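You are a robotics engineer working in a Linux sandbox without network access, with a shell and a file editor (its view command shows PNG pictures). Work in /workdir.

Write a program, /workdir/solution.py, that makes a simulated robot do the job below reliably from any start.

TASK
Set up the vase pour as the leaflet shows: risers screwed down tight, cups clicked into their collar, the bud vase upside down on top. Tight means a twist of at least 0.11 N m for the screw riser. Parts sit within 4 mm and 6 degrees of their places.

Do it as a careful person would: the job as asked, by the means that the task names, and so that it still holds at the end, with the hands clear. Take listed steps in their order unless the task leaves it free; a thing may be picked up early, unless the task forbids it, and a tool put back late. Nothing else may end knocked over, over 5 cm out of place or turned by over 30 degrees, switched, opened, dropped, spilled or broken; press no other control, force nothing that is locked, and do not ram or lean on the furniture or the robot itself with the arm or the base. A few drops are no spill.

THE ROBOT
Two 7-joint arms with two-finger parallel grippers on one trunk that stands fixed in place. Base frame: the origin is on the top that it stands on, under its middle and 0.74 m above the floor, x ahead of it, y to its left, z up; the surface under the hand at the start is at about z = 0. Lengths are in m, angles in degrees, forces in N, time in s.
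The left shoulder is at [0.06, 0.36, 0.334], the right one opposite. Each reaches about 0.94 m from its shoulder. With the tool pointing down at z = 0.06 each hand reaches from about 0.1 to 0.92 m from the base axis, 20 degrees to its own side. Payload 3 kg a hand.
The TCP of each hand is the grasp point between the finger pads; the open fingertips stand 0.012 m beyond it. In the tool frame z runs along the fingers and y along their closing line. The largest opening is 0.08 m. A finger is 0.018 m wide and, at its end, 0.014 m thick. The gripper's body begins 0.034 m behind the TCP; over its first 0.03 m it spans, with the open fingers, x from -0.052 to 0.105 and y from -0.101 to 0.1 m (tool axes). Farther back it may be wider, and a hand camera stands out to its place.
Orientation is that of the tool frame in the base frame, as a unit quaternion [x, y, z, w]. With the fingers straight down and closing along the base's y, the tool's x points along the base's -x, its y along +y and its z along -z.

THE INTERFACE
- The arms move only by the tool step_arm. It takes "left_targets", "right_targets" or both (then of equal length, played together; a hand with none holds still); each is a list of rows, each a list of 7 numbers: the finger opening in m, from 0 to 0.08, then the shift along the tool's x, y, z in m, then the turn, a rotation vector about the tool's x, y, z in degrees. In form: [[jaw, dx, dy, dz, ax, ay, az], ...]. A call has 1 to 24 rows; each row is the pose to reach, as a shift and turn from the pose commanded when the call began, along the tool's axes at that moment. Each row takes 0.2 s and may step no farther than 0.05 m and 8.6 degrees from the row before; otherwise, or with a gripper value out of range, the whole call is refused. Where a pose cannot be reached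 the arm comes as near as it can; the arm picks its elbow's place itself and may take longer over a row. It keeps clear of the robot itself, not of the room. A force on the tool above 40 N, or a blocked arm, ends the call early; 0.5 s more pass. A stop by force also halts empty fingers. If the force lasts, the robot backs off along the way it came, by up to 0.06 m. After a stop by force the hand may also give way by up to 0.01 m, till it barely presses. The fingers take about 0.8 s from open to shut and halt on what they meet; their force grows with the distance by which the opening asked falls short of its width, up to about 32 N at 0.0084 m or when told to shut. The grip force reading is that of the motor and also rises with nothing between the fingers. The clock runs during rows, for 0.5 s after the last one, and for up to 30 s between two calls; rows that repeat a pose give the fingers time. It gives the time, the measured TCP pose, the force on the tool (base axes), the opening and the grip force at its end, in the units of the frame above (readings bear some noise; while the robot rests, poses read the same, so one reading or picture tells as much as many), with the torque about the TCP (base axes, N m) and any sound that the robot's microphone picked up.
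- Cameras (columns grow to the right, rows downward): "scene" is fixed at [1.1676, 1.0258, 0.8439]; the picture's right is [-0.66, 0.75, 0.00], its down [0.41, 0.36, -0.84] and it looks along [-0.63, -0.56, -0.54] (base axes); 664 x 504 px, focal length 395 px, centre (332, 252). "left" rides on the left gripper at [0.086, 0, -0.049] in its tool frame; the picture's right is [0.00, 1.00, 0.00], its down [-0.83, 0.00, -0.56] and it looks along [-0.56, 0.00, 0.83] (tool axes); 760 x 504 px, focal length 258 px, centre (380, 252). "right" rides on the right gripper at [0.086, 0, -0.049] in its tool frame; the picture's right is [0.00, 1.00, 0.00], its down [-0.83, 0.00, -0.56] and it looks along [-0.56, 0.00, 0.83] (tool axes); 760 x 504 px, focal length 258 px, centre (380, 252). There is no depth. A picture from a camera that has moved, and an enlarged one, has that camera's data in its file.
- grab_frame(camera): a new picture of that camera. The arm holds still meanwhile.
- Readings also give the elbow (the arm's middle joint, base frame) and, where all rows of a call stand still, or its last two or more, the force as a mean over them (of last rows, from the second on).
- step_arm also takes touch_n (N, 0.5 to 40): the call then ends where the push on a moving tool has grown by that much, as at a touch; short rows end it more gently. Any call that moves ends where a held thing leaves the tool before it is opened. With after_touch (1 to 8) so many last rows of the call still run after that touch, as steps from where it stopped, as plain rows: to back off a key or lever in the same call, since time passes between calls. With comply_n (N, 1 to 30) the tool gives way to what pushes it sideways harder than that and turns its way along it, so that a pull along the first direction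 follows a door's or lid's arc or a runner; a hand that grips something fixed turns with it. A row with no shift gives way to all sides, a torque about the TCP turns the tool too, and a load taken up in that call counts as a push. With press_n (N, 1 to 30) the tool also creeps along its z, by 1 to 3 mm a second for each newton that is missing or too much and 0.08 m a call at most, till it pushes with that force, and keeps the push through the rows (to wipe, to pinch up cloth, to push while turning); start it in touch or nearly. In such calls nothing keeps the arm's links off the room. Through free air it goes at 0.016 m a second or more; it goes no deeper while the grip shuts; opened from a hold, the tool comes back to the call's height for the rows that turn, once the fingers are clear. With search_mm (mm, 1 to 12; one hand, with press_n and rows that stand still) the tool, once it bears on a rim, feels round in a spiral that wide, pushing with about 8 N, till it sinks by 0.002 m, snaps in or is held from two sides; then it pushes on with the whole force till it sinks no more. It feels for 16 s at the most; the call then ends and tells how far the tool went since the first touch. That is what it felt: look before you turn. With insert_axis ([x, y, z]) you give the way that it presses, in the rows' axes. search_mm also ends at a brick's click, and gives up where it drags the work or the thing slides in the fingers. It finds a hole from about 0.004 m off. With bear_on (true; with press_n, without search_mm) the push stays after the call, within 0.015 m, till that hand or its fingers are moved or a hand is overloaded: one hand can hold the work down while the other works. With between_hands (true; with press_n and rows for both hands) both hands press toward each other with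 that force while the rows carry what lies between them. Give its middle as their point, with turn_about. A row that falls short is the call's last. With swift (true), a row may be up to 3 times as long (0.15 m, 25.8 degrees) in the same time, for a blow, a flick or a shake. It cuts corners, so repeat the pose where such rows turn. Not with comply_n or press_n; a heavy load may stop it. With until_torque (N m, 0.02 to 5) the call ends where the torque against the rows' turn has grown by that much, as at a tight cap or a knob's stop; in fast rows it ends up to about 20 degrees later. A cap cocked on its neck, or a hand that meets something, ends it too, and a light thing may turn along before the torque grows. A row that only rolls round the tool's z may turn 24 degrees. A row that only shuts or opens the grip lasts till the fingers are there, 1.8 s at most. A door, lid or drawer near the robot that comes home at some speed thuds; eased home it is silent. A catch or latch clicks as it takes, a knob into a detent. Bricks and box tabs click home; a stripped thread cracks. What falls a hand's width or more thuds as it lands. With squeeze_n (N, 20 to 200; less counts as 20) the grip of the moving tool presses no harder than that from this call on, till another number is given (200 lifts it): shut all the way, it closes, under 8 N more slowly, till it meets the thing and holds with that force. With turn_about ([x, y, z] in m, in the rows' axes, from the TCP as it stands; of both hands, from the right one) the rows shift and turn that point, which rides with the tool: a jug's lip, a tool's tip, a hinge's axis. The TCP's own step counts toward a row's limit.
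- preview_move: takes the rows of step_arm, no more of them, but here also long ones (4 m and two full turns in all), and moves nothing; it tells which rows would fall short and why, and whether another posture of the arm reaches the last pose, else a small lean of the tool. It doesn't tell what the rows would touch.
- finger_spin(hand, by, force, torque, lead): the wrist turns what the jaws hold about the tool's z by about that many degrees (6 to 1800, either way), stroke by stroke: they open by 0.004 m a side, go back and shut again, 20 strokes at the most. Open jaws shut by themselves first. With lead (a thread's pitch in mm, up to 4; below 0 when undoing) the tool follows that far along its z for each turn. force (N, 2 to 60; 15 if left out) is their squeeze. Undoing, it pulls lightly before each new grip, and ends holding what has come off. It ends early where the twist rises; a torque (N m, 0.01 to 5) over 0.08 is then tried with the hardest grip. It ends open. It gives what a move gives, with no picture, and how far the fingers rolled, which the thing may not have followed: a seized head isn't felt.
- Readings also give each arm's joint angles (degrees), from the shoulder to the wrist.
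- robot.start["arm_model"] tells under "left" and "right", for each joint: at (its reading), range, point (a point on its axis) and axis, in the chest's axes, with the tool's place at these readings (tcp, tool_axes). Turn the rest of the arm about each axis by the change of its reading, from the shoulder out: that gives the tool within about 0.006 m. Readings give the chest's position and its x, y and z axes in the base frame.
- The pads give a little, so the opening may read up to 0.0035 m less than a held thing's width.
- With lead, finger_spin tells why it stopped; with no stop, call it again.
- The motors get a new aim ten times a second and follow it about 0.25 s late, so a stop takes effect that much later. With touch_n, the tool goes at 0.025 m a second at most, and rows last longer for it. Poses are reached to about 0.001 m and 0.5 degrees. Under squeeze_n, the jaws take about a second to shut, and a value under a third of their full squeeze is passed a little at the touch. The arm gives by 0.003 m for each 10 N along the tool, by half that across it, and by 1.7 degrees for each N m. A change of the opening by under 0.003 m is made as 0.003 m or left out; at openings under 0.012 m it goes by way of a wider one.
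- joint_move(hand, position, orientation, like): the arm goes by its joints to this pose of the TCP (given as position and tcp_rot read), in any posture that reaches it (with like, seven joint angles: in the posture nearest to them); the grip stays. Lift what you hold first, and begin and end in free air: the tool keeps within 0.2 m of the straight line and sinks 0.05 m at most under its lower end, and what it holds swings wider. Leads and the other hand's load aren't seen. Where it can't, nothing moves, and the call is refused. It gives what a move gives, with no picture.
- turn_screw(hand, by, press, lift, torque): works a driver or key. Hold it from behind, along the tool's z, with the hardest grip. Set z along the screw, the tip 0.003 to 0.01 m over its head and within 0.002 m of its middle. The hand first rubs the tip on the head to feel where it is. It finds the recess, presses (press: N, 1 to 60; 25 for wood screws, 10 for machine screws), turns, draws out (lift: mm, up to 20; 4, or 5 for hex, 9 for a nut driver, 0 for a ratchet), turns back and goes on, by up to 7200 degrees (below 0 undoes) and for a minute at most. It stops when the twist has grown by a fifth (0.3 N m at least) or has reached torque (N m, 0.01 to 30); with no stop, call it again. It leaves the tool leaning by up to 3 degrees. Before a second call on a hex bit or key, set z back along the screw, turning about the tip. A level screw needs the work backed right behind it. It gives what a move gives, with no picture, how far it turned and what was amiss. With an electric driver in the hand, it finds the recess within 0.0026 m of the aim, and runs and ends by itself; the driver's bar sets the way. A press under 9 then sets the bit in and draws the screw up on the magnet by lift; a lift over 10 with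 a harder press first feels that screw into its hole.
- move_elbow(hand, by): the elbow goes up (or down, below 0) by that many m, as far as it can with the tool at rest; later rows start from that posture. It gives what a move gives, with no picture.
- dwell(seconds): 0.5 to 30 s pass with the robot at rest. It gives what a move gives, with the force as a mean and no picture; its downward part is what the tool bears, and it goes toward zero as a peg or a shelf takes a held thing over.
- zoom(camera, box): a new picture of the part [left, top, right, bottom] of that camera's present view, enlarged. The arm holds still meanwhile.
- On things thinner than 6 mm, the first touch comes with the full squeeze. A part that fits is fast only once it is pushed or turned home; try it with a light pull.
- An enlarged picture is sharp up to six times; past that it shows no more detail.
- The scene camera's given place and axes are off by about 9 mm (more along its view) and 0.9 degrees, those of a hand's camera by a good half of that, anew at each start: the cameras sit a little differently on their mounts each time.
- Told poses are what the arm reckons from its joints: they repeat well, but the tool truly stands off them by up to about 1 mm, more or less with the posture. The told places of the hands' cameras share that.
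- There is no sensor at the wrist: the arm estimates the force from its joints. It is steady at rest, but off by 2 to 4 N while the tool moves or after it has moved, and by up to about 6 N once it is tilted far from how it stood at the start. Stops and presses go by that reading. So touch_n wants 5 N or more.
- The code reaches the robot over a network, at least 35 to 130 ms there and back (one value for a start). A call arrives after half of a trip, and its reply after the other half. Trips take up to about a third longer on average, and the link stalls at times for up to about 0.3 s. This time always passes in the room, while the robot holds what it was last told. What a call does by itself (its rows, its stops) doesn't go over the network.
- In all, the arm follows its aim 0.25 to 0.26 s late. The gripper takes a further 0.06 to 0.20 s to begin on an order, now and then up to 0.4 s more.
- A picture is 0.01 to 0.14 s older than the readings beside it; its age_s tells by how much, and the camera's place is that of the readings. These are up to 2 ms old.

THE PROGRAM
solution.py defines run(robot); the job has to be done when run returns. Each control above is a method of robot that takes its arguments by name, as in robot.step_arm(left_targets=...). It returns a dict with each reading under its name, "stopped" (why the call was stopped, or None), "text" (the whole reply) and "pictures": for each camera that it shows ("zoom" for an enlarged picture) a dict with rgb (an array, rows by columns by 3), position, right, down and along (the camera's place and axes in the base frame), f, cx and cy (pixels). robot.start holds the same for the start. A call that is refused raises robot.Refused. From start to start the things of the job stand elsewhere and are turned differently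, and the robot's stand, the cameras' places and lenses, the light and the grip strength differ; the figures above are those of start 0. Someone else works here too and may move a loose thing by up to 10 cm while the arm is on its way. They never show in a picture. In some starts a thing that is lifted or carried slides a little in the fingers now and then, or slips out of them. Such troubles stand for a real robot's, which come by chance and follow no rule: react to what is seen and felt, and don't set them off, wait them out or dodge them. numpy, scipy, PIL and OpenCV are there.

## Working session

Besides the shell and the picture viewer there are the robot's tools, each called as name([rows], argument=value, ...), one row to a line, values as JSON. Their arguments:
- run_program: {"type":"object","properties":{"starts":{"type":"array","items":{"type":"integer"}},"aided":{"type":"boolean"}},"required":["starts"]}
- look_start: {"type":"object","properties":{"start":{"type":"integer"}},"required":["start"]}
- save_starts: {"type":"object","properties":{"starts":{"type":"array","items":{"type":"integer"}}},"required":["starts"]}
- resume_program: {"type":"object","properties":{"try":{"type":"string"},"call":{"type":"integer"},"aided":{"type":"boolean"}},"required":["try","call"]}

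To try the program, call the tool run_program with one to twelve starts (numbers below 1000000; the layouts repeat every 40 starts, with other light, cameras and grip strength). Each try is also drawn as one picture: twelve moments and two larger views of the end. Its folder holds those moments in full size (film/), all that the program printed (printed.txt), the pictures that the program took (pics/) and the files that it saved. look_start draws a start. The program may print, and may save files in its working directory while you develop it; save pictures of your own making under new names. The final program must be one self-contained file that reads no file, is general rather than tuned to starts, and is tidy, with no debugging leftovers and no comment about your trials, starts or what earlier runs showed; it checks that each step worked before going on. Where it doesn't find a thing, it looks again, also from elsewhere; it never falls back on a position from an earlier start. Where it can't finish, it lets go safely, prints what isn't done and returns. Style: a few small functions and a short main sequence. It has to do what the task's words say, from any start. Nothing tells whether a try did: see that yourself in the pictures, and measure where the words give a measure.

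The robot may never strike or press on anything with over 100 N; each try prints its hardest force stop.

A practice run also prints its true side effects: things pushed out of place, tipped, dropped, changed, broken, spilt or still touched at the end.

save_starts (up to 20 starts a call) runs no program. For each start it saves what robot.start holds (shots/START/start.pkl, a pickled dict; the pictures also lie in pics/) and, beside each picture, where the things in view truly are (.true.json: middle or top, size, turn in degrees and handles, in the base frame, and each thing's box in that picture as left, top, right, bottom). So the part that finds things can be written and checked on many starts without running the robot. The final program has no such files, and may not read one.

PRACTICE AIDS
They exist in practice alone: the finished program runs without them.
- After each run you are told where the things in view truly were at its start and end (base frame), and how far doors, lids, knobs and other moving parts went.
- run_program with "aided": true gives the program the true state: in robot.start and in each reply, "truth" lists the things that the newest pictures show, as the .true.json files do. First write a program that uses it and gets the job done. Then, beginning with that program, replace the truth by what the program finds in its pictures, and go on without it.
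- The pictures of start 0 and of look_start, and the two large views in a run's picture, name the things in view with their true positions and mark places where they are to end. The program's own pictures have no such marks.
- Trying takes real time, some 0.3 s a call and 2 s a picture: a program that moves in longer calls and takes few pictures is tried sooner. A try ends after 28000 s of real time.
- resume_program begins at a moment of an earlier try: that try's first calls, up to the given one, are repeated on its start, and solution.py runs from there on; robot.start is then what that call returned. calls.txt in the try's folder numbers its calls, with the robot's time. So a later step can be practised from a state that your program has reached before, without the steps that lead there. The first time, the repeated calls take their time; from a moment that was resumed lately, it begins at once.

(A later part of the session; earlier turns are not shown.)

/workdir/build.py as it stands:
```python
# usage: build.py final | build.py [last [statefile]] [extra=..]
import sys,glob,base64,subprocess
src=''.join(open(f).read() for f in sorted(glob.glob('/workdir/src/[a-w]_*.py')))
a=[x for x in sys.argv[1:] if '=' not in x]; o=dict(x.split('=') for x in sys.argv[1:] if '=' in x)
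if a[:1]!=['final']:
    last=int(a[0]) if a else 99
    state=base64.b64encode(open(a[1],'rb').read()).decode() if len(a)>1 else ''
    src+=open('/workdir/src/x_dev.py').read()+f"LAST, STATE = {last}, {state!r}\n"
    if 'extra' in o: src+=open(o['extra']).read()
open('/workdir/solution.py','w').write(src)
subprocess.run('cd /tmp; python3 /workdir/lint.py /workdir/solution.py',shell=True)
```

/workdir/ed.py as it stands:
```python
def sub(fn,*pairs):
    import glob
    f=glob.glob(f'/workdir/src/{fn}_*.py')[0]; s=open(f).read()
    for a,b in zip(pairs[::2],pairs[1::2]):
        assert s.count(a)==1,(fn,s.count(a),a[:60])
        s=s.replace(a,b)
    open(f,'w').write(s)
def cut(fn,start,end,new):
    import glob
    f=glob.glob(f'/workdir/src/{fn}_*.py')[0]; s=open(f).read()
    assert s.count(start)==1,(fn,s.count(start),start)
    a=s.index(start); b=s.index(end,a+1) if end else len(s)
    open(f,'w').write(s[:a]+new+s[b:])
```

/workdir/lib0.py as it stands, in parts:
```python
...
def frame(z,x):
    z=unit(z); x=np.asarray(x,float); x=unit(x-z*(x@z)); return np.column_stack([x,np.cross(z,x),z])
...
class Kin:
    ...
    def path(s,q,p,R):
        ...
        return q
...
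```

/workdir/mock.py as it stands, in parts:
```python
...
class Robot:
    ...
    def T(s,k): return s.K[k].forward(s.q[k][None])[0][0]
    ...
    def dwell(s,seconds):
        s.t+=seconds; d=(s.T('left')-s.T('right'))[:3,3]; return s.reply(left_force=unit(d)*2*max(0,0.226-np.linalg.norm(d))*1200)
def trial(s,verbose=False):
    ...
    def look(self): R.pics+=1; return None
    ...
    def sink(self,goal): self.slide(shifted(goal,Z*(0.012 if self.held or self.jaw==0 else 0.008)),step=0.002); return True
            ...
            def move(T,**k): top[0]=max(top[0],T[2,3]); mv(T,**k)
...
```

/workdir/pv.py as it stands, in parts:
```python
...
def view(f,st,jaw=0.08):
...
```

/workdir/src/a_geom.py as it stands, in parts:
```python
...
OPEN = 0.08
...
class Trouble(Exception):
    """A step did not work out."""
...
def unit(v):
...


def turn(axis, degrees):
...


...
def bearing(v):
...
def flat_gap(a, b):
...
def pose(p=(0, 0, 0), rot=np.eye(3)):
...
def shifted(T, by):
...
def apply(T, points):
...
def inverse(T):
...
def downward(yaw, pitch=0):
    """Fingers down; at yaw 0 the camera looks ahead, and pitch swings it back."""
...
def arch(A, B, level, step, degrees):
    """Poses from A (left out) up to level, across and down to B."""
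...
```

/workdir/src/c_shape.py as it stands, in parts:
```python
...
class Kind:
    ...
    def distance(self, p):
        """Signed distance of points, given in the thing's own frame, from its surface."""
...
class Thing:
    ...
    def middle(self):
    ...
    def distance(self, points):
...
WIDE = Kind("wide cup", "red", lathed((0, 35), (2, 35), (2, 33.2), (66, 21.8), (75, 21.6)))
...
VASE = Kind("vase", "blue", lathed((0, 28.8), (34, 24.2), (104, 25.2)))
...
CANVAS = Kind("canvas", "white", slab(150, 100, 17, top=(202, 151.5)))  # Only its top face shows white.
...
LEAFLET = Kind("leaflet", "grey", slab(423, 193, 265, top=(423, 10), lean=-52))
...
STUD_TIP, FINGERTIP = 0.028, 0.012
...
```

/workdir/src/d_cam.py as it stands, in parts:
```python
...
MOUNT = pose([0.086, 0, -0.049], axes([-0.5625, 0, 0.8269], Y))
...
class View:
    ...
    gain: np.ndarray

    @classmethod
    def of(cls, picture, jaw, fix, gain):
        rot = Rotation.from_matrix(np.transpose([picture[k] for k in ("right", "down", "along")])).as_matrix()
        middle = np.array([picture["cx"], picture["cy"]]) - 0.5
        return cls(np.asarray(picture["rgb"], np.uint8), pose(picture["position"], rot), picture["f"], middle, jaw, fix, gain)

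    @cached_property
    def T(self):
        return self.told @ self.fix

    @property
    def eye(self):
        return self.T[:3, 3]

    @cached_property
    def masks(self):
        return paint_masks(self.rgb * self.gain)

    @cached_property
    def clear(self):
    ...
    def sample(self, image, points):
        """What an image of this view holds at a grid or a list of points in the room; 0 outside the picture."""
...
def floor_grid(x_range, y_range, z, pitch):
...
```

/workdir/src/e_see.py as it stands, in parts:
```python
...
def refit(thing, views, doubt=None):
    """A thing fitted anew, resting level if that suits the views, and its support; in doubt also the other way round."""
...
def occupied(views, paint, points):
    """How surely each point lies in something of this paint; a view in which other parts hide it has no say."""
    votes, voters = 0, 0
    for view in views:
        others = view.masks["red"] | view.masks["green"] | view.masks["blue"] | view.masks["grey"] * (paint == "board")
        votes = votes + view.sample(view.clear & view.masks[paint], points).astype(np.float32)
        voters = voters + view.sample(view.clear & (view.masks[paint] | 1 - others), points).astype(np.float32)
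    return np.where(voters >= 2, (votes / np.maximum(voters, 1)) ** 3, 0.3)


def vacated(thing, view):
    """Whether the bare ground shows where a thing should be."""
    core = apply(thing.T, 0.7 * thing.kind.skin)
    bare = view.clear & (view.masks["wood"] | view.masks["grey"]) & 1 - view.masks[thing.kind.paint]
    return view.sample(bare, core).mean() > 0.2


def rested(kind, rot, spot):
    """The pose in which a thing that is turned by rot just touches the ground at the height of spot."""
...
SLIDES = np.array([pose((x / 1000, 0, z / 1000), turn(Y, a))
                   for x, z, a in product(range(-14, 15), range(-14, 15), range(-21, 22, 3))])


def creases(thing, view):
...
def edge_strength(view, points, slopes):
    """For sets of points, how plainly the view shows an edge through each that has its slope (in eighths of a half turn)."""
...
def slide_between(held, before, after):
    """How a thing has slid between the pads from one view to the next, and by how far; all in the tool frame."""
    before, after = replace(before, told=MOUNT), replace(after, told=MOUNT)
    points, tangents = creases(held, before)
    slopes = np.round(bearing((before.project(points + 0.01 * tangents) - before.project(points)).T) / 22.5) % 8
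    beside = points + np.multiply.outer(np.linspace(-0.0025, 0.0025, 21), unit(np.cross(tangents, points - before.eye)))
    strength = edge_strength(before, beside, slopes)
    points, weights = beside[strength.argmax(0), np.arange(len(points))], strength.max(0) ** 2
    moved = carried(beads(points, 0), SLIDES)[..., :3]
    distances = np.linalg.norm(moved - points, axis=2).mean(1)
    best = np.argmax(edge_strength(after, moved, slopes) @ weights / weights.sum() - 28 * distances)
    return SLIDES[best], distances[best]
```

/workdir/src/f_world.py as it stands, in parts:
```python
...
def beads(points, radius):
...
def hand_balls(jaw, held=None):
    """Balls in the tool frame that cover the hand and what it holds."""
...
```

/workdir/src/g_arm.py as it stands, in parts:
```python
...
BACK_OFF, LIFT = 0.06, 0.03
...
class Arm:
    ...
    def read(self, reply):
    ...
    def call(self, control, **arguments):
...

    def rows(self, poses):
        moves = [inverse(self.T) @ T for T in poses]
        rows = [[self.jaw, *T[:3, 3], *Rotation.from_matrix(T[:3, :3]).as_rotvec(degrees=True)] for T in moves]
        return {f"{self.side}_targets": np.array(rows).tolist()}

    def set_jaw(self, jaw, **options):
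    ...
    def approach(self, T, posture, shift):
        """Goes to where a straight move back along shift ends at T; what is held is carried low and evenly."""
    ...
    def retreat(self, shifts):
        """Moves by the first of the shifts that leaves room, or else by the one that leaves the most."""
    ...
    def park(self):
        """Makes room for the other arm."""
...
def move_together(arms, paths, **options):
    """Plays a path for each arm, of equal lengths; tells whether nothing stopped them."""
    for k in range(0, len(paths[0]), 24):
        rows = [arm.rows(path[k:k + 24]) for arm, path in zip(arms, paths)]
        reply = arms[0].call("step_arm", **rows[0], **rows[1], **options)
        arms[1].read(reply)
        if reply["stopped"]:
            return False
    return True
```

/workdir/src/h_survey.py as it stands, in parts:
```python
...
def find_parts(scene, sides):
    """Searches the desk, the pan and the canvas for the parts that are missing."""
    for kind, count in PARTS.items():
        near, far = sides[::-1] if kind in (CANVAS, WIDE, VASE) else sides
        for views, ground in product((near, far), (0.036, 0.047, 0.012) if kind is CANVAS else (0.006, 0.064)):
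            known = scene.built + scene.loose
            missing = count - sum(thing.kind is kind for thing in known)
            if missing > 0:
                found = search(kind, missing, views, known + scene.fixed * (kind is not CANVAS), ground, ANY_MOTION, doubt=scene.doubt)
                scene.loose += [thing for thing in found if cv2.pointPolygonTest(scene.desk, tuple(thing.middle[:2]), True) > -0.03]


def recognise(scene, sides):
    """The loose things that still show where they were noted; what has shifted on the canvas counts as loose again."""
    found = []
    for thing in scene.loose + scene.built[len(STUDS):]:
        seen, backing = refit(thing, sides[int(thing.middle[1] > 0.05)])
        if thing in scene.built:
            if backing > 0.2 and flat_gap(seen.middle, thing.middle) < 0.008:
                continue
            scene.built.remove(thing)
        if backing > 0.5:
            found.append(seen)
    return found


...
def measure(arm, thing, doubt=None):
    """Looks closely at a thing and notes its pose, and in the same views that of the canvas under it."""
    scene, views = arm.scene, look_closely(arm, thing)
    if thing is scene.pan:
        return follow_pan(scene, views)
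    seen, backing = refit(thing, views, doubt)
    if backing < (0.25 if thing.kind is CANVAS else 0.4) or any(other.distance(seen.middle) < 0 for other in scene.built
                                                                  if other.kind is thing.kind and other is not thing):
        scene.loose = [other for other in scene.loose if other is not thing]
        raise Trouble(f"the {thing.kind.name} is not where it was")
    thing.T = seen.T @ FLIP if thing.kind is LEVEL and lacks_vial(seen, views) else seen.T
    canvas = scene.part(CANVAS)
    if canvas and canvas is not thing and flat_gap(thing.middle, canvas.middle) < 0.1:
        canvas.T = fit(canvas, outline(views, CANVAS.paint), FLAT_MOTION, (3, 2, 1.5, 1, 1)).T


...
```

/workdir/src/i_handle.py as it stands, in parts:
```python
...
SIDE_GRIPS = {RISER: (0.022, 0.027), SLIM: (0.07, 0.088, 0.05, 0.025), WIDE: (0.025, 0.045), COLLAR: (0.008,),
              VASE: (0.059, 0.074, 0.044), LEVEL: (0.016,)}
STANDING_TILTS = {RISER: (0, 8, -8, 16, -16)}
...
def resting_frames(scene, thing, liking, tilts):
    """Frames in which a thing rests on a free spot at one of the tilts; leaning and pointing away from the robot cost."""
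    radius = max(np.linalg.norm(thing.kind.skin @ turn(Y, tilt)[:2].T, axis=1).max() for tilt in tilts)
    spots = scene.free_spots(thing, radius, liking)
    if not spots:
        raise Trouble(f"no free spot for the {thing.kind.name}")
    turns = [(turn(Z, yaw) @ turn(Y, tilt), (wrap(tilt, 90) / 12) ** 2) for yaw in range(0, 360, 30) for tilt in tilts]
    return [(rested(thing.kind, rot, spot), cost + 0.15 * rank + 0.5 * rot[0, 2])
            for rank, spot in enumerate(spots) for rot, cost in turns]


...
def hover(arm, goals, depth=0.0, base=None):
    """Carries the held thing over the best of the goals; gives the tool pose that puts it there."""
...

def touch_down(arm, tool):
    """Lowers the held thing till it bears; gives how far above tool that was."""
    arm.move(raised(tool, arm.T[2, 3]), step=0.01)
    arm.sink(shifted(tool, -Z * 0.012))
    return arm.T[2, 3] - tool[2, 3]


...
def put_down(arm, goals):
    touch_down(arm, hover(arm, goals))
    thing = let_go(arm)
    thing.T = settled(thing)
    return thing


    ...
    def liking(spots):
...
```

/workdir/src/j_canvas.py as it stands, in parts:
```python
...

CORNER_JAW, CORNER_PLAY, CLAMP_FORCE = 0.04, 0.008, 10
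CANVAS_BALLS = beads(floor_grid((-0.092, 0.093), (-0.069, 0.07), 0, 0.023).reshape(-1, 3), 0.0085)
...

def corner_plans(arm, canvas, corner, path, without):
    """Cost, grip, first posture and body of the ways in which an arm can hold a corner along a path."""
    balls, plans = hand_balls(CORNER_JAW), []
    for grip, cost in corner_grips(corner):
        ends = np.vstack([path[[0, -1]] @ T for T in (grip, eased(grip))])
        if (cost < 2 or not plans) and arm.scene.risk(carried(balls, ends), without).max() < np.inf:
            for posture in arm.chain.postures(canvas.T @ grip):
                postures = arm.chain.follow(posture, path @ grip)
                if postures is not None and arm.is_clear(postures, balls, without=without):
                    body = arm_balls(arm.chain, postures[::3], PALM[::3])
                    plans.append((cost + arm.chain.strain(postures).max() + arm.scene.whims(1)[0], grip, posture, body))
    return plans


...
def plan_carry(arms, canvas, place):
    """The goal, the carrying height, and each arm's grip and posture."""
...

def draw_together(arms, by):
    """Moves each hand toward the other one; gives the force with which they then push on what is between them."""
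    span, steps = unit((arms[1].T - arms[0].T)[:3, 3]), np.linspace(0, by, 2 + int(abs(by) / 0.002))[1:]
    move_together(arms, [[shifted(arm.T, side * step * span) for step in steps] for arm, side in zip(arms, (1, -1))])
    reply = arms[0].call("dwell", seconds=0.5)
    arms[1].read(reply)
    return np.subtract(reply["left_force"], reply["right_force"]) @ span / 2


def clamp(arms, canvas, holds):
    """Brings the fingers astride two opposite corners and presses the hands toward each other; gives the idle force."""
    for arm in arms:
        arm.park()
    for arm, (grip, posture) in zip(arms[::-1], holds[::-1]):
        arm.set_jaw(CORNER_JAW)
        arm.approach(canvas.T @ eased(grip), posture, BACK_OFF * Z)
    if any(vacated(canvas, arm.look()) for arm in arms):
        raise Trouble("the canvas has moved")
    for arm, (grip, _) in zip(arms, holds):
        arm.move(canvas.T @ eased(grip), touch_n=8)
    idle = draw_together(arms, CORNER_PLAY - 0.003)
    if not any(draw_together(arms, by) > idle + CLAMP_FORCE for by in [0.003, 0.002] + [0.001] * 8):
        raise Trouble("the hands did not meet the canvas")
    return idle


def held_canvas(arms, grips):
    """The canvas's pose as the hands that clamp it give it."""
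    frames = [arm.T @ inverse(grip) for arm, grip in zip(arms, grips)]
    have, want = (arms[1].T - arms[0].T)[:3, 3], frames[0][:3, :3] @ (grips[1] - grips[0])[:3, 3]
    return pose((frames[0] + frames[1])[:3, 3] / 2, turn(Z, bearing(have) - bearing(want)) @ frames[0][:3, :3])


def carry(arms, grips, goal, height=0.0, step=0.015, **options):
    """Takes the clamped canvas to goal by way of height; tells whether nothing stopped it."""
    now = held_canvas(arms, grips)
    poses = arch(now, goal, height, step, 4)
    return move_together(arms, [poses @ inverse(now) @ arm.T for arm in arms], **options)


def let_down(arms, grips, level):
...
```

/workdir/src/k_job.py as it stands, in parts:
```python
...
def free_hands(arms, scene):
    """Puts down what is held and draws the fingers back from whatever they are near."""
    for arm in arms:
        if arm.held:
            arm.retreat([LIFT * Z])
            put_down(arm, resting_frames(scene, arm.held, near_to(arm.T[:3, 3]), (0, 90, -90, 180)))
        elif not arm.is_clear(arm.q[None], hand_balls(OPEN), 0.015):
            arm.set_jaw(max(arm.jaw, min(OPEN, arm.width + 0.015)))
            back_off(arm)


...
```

```bash
cd /workdir && cat > e3.py <<'E'
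from ed import *
sub('e','''    core = apply(thing.T, 0.7 * thing.kind.skin)
    bare = view.clear & (view.masks["wood"] | view.masks["grey"]) & 1 - view.masks[thing.kind.paint]
    return view.sample(bare, core).mean() > 0.2
''','''    bare = view.clear & (view.masks["wood"] | view.masks["grey"]) & 1 - (view.coloured | view.masks[thing.kind.paint])
    return view.sample(bare, apply(thing.T, 0.7 * thing.kind.skin)).mean() > 0.2
''','''others = view.masks["red"] | view.masks["green"] | view.masks["blue"] | view.masks["grey"] * (paint == "board")''','''others = view.coloured | view.masks["grey"] * (paint == "board")''',
'''    before, after = replace(before, told=MOUNT), replace(after, told=MOUNT)
''','''    down = -(after.told @ inverse(MOUNT))[2, :3]
    before, after = replace(before, told=MOUNT), replace(after, told=MOUNT)
''','''    best = np.argmax(edge_strength(after, moved, slopes) @ weights / weights.sum() - 28 * distances)
    return SLIDES[best], distances[best]
''','''    matches = edge_strength(after, moved, slopes) @ weights / weights.sum()
    best = np.argmax(matches - 28 * distances)
    if matches[best] < 0.5 * np.average(strength.max(0), weights=weights):
        return pose(LONG_SLIDE * down * (X + Z)), LONG_SLIDE
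    return SLIDES[best], distances[best]
''','''range(-21, 22, 3))])
''','''range(-21, 22, 3))])
LONG_SLIDE = 0.025  # How far a thing is taken to have sunk if none of the slides matches.
''')
sub('d','''    @cached_property
    def clear(self):''','''    @cached_property
    def coloured(self):
        return self.masks["red"] | self.masks["green"] | self.masks["blue"]

    @cached_property
    def clear(self):''')
sub('g','''    def rows(self, poses):
        moves = [inverse(self.T) @ T for T in poses]
''','''    def rows(self, poses, start=None):
        moves = [inverse(self.T if start is None else start) @ T for T in poses]
''','''    """Plays a path for each arm, of equal lengths; tells whether nothing stopped them."""
    for k in range(0, len(paths[0]), 24):
        rows = [arm.rows(path[k:k + 24]) for arm, path in zip(arms, paths)]
''','''    """Plays a path for each arm, each beginning at the arm's present aim; tells whether nothing stopped them."""
    for k in range(1, len(paths[0]), 24):
        rows = [arm.rows(path[k:k + 24], path[k - 1]) for arm, path in zip(arms, paths)]
''')
sub('h','''known + scene.fixed * (kind is not CANVAS), ground''','''known + furniture, ground''',
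'''        near, far = sides[::-1] if kind in (CANVAS, WIDE, VASE) else sides
''','''        near, far = sides[::-1] if kind in (CANVAS, WIDE, VASE) else sides
        furniture = [thing for thing in scene.fixed if kind is not CANVAS or thing.kind is LEAFLET]
''','''    """The loose things that still show where they were noted; what has shifted on the canvas counts as loose again."""''','''    """The loose things that still show where they were noted; a built part that has left its place is loose again."""''',
'''        seen, backing = refit(thing, sides[int(thing.middle[1] > 0.05)])
        if thing in scene.built:
            if backing > 0.2 and flat_gap(seen.middle, thing.middle) < 0.008:
                continue
''','''        views = sides[int(thing.middle[1] > 0.05)]
        seen, backing = refit(thing, views)
        if thing in scene.built:
            if sum(vacated(thing, view) for view in views) < 2 and (backing < 0.5 or flat_gap(seen.middle, thing.middle) < 0.008):
                continue
''','''    if backing < (0.25 if thing.kind is CANVAS else 0.4) or any(other.distance(seen.middle) < 0 for other in scene.built
                                                                  if other.kind is thing.kind and other is not thing):
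''','''    twins = [other for other in scene.built if other.kind is thing.kind and other is not thing]
    if backing < 0.4 or any(twin.distance(seen.middle) < 0 for twin in twins):
''')
sub('i','VASE: (0.059, 0.074, 0.044)','VASE: (0.059, 0.074, 0.044, 0.022)',
'''    return [(rested(thing.kind, rot, spot), cost + 0.15 * rank + 0.5 * rot[0, 2])
            for rank, spot in enumerate(spots) for rot, cost in turns]''','''    return [(rested(thing.kind, rot, spot), cost + 0.15 * rank - 20 * liked + 0.5 * rot[0, 2])
            for rank, (spot, liked) in enumerate(zip(spots, liking(np.array(spots)))) for rot, cost in turns]''',
'''def touch_down(arm, tool):
    """Lowers the held thing till it bears; gives how far above tool that was."""''','''def touch_down(arm, tool, farther=0.012):
    """Lowers the held thing till it bears, to tool or a little farther; gives how far above tool that was."""''',
'arm.sink(shifted(tool, -Z * 0.012))','arm.sink(shifted(tool, -Z * farther))',
'touch_down(arm, hover(arm, goals))','touch_down(arm, hover(arm, goals), LONG_SLIDE + 0.01)')
cut('j','CORNER_JAW, CORNER_PLAY','def corner_plans','''CORNER_PLAY, CLAMP_FORCE = 0.012, 10
CANVAS_BALLS = beads(floor_grid((-0.092, 0.093), (-0.069, 0.07), 0, 0.023).reshape(-1, 3), 0.0085)
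# The fingers' lean, and how far their tips reach below the canvas's lower edge.
CRADLES = [(15, 0.011), (25, 0.007), (5, 0.011), (15, -0.004), (25, -0.004), (5, -0.004), (-5, 0.005), (35, -0.004)]


def corner_grips(corner):
    """Tool poses in the canvas's frame with the open fingers astride a corner, each with its cost."""
    edge = CANVAS.half * (corner - Z) - unit(corner) * OPEN / 2
    return [(pose(edge, downward(bearing(corner), lean)) @ pose((-0.009, 0, below - FINGERTIP), turn(Z, spin)), 0.5 * rank)
            for rank, (lean, below) in enumerate(CRADLES) for spin in (0, 180)]


def eased(grip, play=CORNER_PLAY):
    """A corner grip with the fingers drawn away from the canvas by play."""
    return shifted(grip, play * unit(grip[:3, 3] * (X + Y)))


''')
sub('j','hand_balls(CORNER_JAW)','hand_balls(OPEN)','cost < 2 or not plans','cost < 1.2 or not plans')
s=open('src/j_canvas.py').read(); s=s[:s.index('def draw_together')]+'''def draw_together(arms, by):
    """Moves each hand toward the other one; gives the force with which they then push on what is between them."""
    span, steps = unit((arms[1].T - arms[0].T)[:3, 3]), np.linspace(0, by, 2 + int(abs(by) / 0.002))
    move_together(arms, [[shifted(arm.T, side * step * span) for step in steps] for arm, side in zip(arms, (1, -1))])
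    reply = arms[0].call("dwell", seconds=0.5)
    arms[1].read(reply)
    return np.subtract(reply["left_force"], reply["right_force"]) @ span / 2


def clamp(arms, canvas, holds):
    """Presses two opposite corners between the hands; gives each hand's aim in the canvas's frame."""
    for arm in arms:
        arm.park()
    for arm, (grip, posture) in zip(arms[::-1], holds[::-1]):
        arm.set_jaw(OPEN)
        arm.approach(canvas.T @ eased(grip), posture, BACK_OFF * Z)
    if any(vacated(canvas, arm.look()) for arm in arms):
        raise Trouble("the canvas has moved")
    for arm, (grip, _) in zip(arms, holds):
        arm.move(canvas.T @ eased(grip), touch_n=8)
    idle = draw_together(arms, CORNER_PLAY - 0.004)
    for play in np.arange(0.002, -0.015, -0.002):
        if draw_together(arms, 0.002) > idle + CLAMP_FORCE:
            return [eased(grip, play) for grip, _ in holds]
    raise Trouble("the hands did not meet the canvas")


def held_canvas(arms, grips):
    """The canvas's pose as the hands that clamp it give it."""
    frames = [arm.T @ inverse(grip) for arm, grip in zip(arms, grips)]
    have, want = (arms[1].T - arms[0].T)[:3, 3], frames[0][:3, :3] @ (grips[1] - grips[0])[:3, 3]
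    return pose((frames[0] + frames[1])[:3, 3] / 2, turn(Z, bearing(have) - bearing(want)) @ frames[0][:3, :3])


def carry(arms, grips, goal, height=0.0, step=0.012, **options):
    """Takes the clamped canvas to goal by way of height; tells whether nothing stopped it."""
    now = held_canvas(arms, grips)
    poses = np.array([now, *arch(now, goal, height, step, 3)])
    return move_together(arms, [poses @ grip for grip in grips], **options)


def let_down(arms, grips, level):
    """Lowers the canvas till it bears, at most to level."""
    for _ in range(8):
        now = held_canvas(arms, grips)
        if carry(arms, grips, shifted(now, Z * (level - now[2, 3])), step=0.002, touch_n=5):
            return
        if now[2, 3] - held_canvas(arms, grips)[2, 3] < 0.001:
            return


def lay_canvas(arms, canvas, place):
    """Carries the canvas to its place and lets it down there."""
    goal, height, holds = plan_carry(arms, canvas, place)
    grips, above = clamp(arms, canvas, holds), shifted(goal, Z * 0.018)
    try:
        if not (carry(arms, grips, above, height) and carry(arms, grips, above)):
            raise Trouble("the canvas was held up on its way")
    finally:
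        let_down(arms, grips, goal[2, 3] - 0.004)
        canvas.T = held_canvas(arms, grips)
        draw_together(arms, -CORNER_PLAY - 0.005)
        for arm in arms:
            arm.retreat([BACK_OFF * Z, -BACK_OFF * arm.T[:3, 2]])
'''
open('src/j_canvas.py','w').write(s)
E
python3 e3.py && python3 build.py && sed -i 's/0.226-np.linalg.norm(d)/0.19-np.linalg.norm(d)/' mock.py && cat scenes.py | head -40
```

```text
unused: []
import sys; from mock import *
for s in sys.argv[1:]: get_scene(int(s))
```

```bash
cd /workdir && ls && wc -l src/*.py && cat scenes.py && cat mall.sh
```

```text
build.py
cache
cal9.pkl
dev.py
e1.py
e2.py
e3.py
ed.py
few.py
fixes.pkl
found0.pkl
found1.pkl
found10.pkl
found11.pkl
found2.pkl
found3.pkl
found4.pkl
found5.pkl
found6.pkl
found7.pkl
found8.pkl
found9.pkl
hv.py
lg.sh
lib0.py
lint.py
m.png
m2.png
mall.sh
mo.txt
mock.py
mont.py
o.txt
o1.txt
o2.txt
pads.pkl
pics
pv.py
runs
scenes.py
shots
solution.py
src
start0
t.py
t10.py
t11.py
t12.py
t13.py
t14.py
t15.py
t16.py
t17.py
t18.py
t19.py
t2.py
t20.py
t21.py
t22.py
t23.py
t24.py
t25.py
t26.py
t27.py
t28.py
t29.py
t3.py
t30.py
t31.py
t32.py
t33.py
t34.py
t35.py
t36.py
t37.py
t4.py
t5.py
t6.py
t7.py
t8.py
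t9.py
tv.py
  120 src/a_geom.py
   73 src/b_kin.py
   99 src/c_shape.py
  163 src/d_cam.py
  211 src/e_see.py
  138 src/f_world.py
  206 src/g_arm.py
  161 src/h_survey.py
  250 src/i_handle.py
  123 src/j_canvas.py
  238 src/k_job.py
   48 src/x_base.py
   16 src/x_cal.py
   99 src/x_dev.py
   23 src/x_e1.py
   15 src/x_e2.py
 1983 total
import sys; from mock import *
for s in sys.argv[1:]: get_scene(int(s))
(python3 mock.py 0 2 4 6 8 10 12 14 16 $1 > o1.txt 2>&1 &  python3 mock.py 1 3 5 7 9 11 13 15 $1 > o2.txt 2>&1; wait); cat o1.txt o2.txt | uniq -c | cut -c5-200
```

```bash
cd /workdir && cat src/a_geom.py src/b_kin.py src/c_shape.py
```

```text
"""Builds the pouring rig of the leaflet: risers, canvas, level, wide cup, collar, slim cup, vase."""
from contextlib import suppress
from dataclasses import dataclass, replace
from functools import cached_property
from itertools import product

import cv2
import numpy as np
from scipy.optimize import least_squares
from scipy.spatial.transform import Rotation

X, Y, Z = np.eye(3)
OPEN = 0.08
ANY_MOTION = np.eye(6)
FLAT_MOTION, LEVEL_MOTION = ANY_MOTION[[0, 1, 5]], ANY_MOTION[[0, 1, 2, 5]]


class Trouble(Exception):
    """A step did not work out."""


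class Refusal(Trouble):
    """The robot would not take a call."""


class Blocked(Trouble):
    """Something is in the room that a hand needs; that room is given by the points in it."""

    def __init__(self, text, room):
        super().__init__(text)
        self.room = np.reshape(room, (-1, 3))


# ---------------------------------------------------------------- geometry

def unit(v):
    v = np.asarray(v, float)
    return v / (np.linalg.norm(v, axis=-1, keepdims=True) + 1e-12)


def turn(axis, degrees):
    return Rotation.from_rotvec(unit(axis) * np.radians(degrees)).as_matrix()


def heading(degrees):
    return turn(Z, degrees) @ X


def bearing(v):
    return np.degrees(np.arctan2(v[1], v[0]))


def angle(a, b):
    return np.degrees(np.arccos(np.clip(unit(a) @ unit(b), -1, 1)))


def flat_gap(a, b):
    return np.linalg.norm((a - b)[:2])


def wrap(degrees, period=360):
    return (degrees + period / 2) % period - period / 2


def axes(z, x=None):
    """A rotation whose z axis is z and whose x axis is as near to x as can be."""
    z = unit(z)
    x = np.eye(3)[np.argmin(np.abs(z))] if x is None else x
    x = unit(x - z * (x @ z))
    return np.column_stack([x, np.cross(z, x), z])


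def pose(p=(0, 0, 0), rot=np.eye(3)):
    T = np.eye(4)
    T[:3, :3], T[:3, 3] = rot, p
    return T


FLIP = pose(rot=turn(X, 180))


def shifted(T, by):
    return pose(T[:3, 3] + by, T[:3, :3])


def apply(T, points):
    return np.asarray(points) @ T[:3, :3].T + T[:3, 3]


def inverse(T):
    return pose(-T[:3, :3].T @ T[:3, 3], T[:3, :3].T)


def nudge(v):
    """The small motion given by three shifts and a rotation vector."""
    return pose(v[:3], Rotation.from_rotvec(v[3:6]).as_matrix())


def downward(yaw, pitch=0):
    """Fingers down; at yaw 0 the camera looks ahead, and pitch swings it back."""
    return turn(Z, yaw) @ turn(Y, pitch) @ np.diag([-1.0, 1.0, -1.0])


def raised(T, level):
    return shifted(T, Z * max(level - T[2, 3], 0))


def line(A, B, step, degrees):
    """Evenly spaced poses from A (left out) to B."""
    shift = B[:3, 3] - A[:3, 3]
    spin = Rotation.from_matrix(A[:3, :3].T @ B[:3, :3]).as_rotvec()
    n = max(1, int(np.ceil(max(np.linalg.norm(shift) / step, np.degrees(np.linalg.norm(spin)) / degrees))))
    return [pose(A[:3, 3] + shift * t, A[:3, :3] @ Rotation.from_rotvec(spin * t).as_matrix())
            for t in np.arange(1, n + 1) / n]


def arch(A, B, level, step, degrees):
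    """Poses from A (left out) up to level, across and down to B."""
    stops = [A, raised(A, level), raised(B, level), B]
    return np.array([T for a, b in zip(stops, stops[1:]) if np.any(a != b) for T in line(a, b, step, degrees)] or [B])
# ---------------------------------------------------------------- arm kinematics

class Chain:
    """One arm's kinematics, for a batch of postures at a time."""

    def __init__(self, start, side):
        model = start["arm_model"][side]
        chest = pose(start["chest position"], np.transpose(start["chest axes"]))
        self.zero, self.limits = np.radians(model["at"]), np.radians(model["range"])
        self.points, self.axes = apply(chest, model["point"]), unit(model["axis"]) @ chest[:3, :3].T
        tool = Rotation.from_matrix(np.transpose(model["tool_axes"])).as_matrix()
        self.tool = chest @ pose(model["tcp"], tool)
        self.cross = np.array([np.cross(np.eye(3), a) for a in self.axes])

    def forward(self, q):
        """Tool poses, and a point and the direction of every joint's axis."""
        rot, shift = np.broadcast_to(np.eye(3), (len(q), 3, 3)), np.zeros((len(q), 3))
        points, directions = [], []
        for point, axis, K, a in zip(self.points, self.axes, self.cross, (q - self.zero).T[:, :, None, None]):
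            points.append(rot @ point + shift)
            directions.append(rot @ axis)
            rot = rot @ (np.eye(3) + np.sin(a) * K + (1 - np.cos(a)) * (K @ K))
            shift = points[-1] - rot @ point
        T = np.tile(np.eye(4), (len(q), 1, 1))
        T[:, :3, :3], T[:, :3, 3] = rot, shift
        return T @ self.tool, np.stack(points, 1), np.stack(directions, 1)

    def solve(self, q, goal, rounds, free=np.ones(7)):
        """Least joint motion toward goal, as the arm itself does it. Gives postures and which arrived."""
        for _ in range(rounds):
            T, points, directions = self.forward(q)
            spin = Rotation.from_matrix(goal[..., :3, :3] @ T[:, :3, :3].transpose(0, 2, 1)).as_rotvec()
            error = np.hstack([goal[..., :3, 3] - T[:, :3, 3], spin])
            if np.abs(error).max() < 2e-4:
                break
            J = np.concatenate([np.cross(directions, T[:, None, :3, 3] - points), directions], 2) * free[:, None]
            step = (J @ np.linalg.solve(J.transpose(0, 2, 1) @ J + 1e-4 * np.eye(6), error[..., None]))[..., 0]
            q = q + step / np.maximum(1, np.abs(step).max(1, keepdims=True) / 0.4)
        return q, np.abs(error).max(1) < 1e-3

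    def room(self, q):
        """Degrees left to the nearest joint limit or to a stretched elbow."""
        margin = np.minimum(q - self.limits[:, 0], self.limits[:, 1] - q).min(-1)
        return np.minimum(np.degrees(margin), np.degrees(q[..., 3]) - 35)

    def strain(self, q):
        """A cost for a swung-out elbow, a twisted forearm and joints near their limits."""
        return (q[..., 2] / 1.2) ** 2 + (q[..., 4] / 2) ** 2 + np.maximum(1 - self.room(q) / 25, 0)

    def postures(self, goal):
        """Elbow-up postures that reach goal, the most comfortable first."""
        swivel = np.radians([0, 20, -20, 40, -40, 65, -65])
        q = np.tile(np.radians([0, 15, 0, 110, 0, 60, 0]), (len(swivel), 1))
        wrist = goal[:3, 3] - 0.23 * goal[:3, 2] - self.points[0]
        q[:, 0], q[:, 2] = np.arctan2(wrist[1], wrist[0]) * self.axes[0, 2] - swivel, swivel
        have = self.forward(q[:1])[0][0]
        twist = Rotation.from_matrix(have[:3, :3].T @ goal[:3, :3]).as_quat()
        q[:, 6] += 2 * np.arctan2(twist[2], twist[3]) * np.sign(self.axes[6] @ self.tool[:3, 2])
        q, arrived = self.solve(q, goal, 25, np.array([1.0, 1, 0, 1, 1, 1, 1]))
        middle = self.limits.mean(1)
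        q = middle + wrap(q - middle, 2 * np.pi)
        return [q[i] for i in np.argsort(self.strain(q)) if arrived[i] and self.room(q[i]) > 8]

    def follow(self, q, poses):
        """The postures that the arm passes through along poses, or None if it cannot follow them."""
        path, least = [], min(5, self.room(q) - 1)
        for T in poses:
            ahead, arrived = self.solve(q[None], T, 6)
            if not arrived[0] or self.room(ahead[0]) < least or np.abs(ahead[0] - q).max() > 0.5:
                return None
            q = ahead[0]
            path.append(q)


# ---------------------------------------------------------------- shapes

CORNERS = np.array([[x, y, z] for x in (-1, 1) for y in (-1, 1) for z in (-1, 1)], float)


def lathed(*profile):
    """The sections of a round thing, from (height, radius) pairs in mm."""
    return np.array([[z, 0, 0, r, 0] for z, r in profile]) / 1000


def slab(length, width, height, radius=0, top=None, lean=0):
    """The sections of a boxy thing, in mm; top is its length and width up there, lean the top's shift along y."""
    return np.array([[z, x / 2 - radius, y / 2 - radius, radius, shift]
                     for z, (x, y), shift in ((0, (length, width), 0), (height, top or (length, width), lean))]) / 1000


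class Kind:
    """A shape as a stack of tapering pieces along z, with its origin at half height."""

    def __init__(self, name, paint, sections):
        self.name, self.paint, self.height, self.round = name, paint, sections[-1, 0], not sections[0, 1]
        sections = sections - [self.height / 2, 0, 0, 0, 0]
        self.pieces = [(low, high) for low, high in zip(sections, sections[1:]) if high[0] > low[0]]
        around = np.array([heading(a) for a in np.arange(11.25, 360, 22.5)])
        square = np.clip(around * 1.7, -1, 1)
        self.skin = np.vstack([square * [x, y, 0] + r * around + [0, shift, z] for low, high in self.pieces
                               for z, x, y, r, shift in np.linspace(low, high, 2 + int((high[0] - low[0]) / 0.02))])
        self.reach = np.linalg.norm(self.skin, axis=1).max()
        self.half = np.abs(sections[:, [1, 2, 0]]).max(0) + sections[:, 3].max() * (X + Y)

    def distance(self, p):
        """Signed distance of points, given in the thing's own frame, from its surface."""
        best = np.inf
        for low, high in self.pieces:
            share = np.clip((p[..., 2] - low[0]) / (high[0] - low[0]), 0, 1)
            x, y, r, shift = (low[k] + share * (high[k] - low[k]) if high[k] != low[k] else low[k] for k in (1, 2, 3, 4))
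            side = corner_distance(np.abs(p[..., 0]) - x, np.abs(p[..., 1] - shift) - y) - r
            best = np.minimum(best, corner_distance(side, np.maximum(low[0] - p[..., 2], p[..., 2] - high[0])))
        return best


def corner_distance(a, b):
    return np.sqrt(np.maximum(a, 0) ** 2 + np.maximum(b, 0) ** 2) + np.minimum(np.maximum(a, b), 0)


@dataclass(eq=False)
class Thing:
    kind: Kind
    T: np.ndarray

    @property
    def middle(self):
        return self.T[:3, 3]

    @property
    def axis(self):
        return self.T[:3, 2]

    @property
    def skin(self):
        return apply(self.T, self.kind.skin)

    def distance(self, points):
        return self.kind.distance(apply(inverse(self.T), points))


def cuboid(middle, size, frame=np.eye(4)):
    """A plain obstacle, given in m."""
    return Thing(Kind("obstacle", None, slab(*np.multiply(size, 1000))), frame @ pose(middle))


def post(foot, radius, height, frame=np.eye(4)):
    kind = Kind("obstacle", None, lathed((0, radius * 1000), (height * 1000, radius * 1000)))
    return Thing(kind, frame @ pose(foot + Z * height / 2))


# Each part is described the way up in which it is built in.
RISER = Kind("riser", "red", lathed((0, 17.9), (35, 17.9), (35, 5.8), (45, 4.5)))
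SLIM = Kind("slim cup", "red", lathed((0, 15.7), (4, 14.7), (115, 18.4)))
WIDE = Kind("wide cup", "red", lathed((0, 35), (2, 35), (2, 33.2), (66, 21.8), (75, 21.6)))
COLLAR = Kind("collar", "green", lathed((0, 27.5), (14, 27.5), (14, 20.3), (25, 20.3)))
VASE = Kind("vase", "blue", lathed((0, 28.8), (34, 24.2), (104, 25.2)))
LEVEL = Kind("level", "level", slab(97, 15.6, 27))
CANVAS = Kind("canvas", "white", slab(150, 100, 17, top=(202, 151.5)))  # Only its top face shows white.
PAN = Kind("pan", "grey", slab(234, 179, 20, 17, top=(273, 218)))
BOARD = Kind("board", "board", slab(290, 220, 9))
LEAFLET = Kind("leaflet", "grey", slab(423, 193, 265, top=(423, 10), lean=-52))
STUDS = np.array([[x, y, 0] for x in (-0.0635, 0.0635) for y in (-0.038, 0.038)])
STUD_TIP, FINGERTIP = 0.028, 0.012


def finger_boxes(jaw):
    """Middles and half sizes of the boxes that hold the fingers, in the tool frame."""
    links = [(0.007, 0.003, 0.007, 0.009), (0.012, -0.012, 0.007, 0.007), (0.017, -0.022, 0.008, 0.006),
             (0.019, -0.034, 0.009, 0.008)]
    return [(np.array([0, side * (jaw / 2 + y), z]), np.array([0.0095, dy, dz]))
            for side in (-1, 1) for y, z, dy, dz in links]
```

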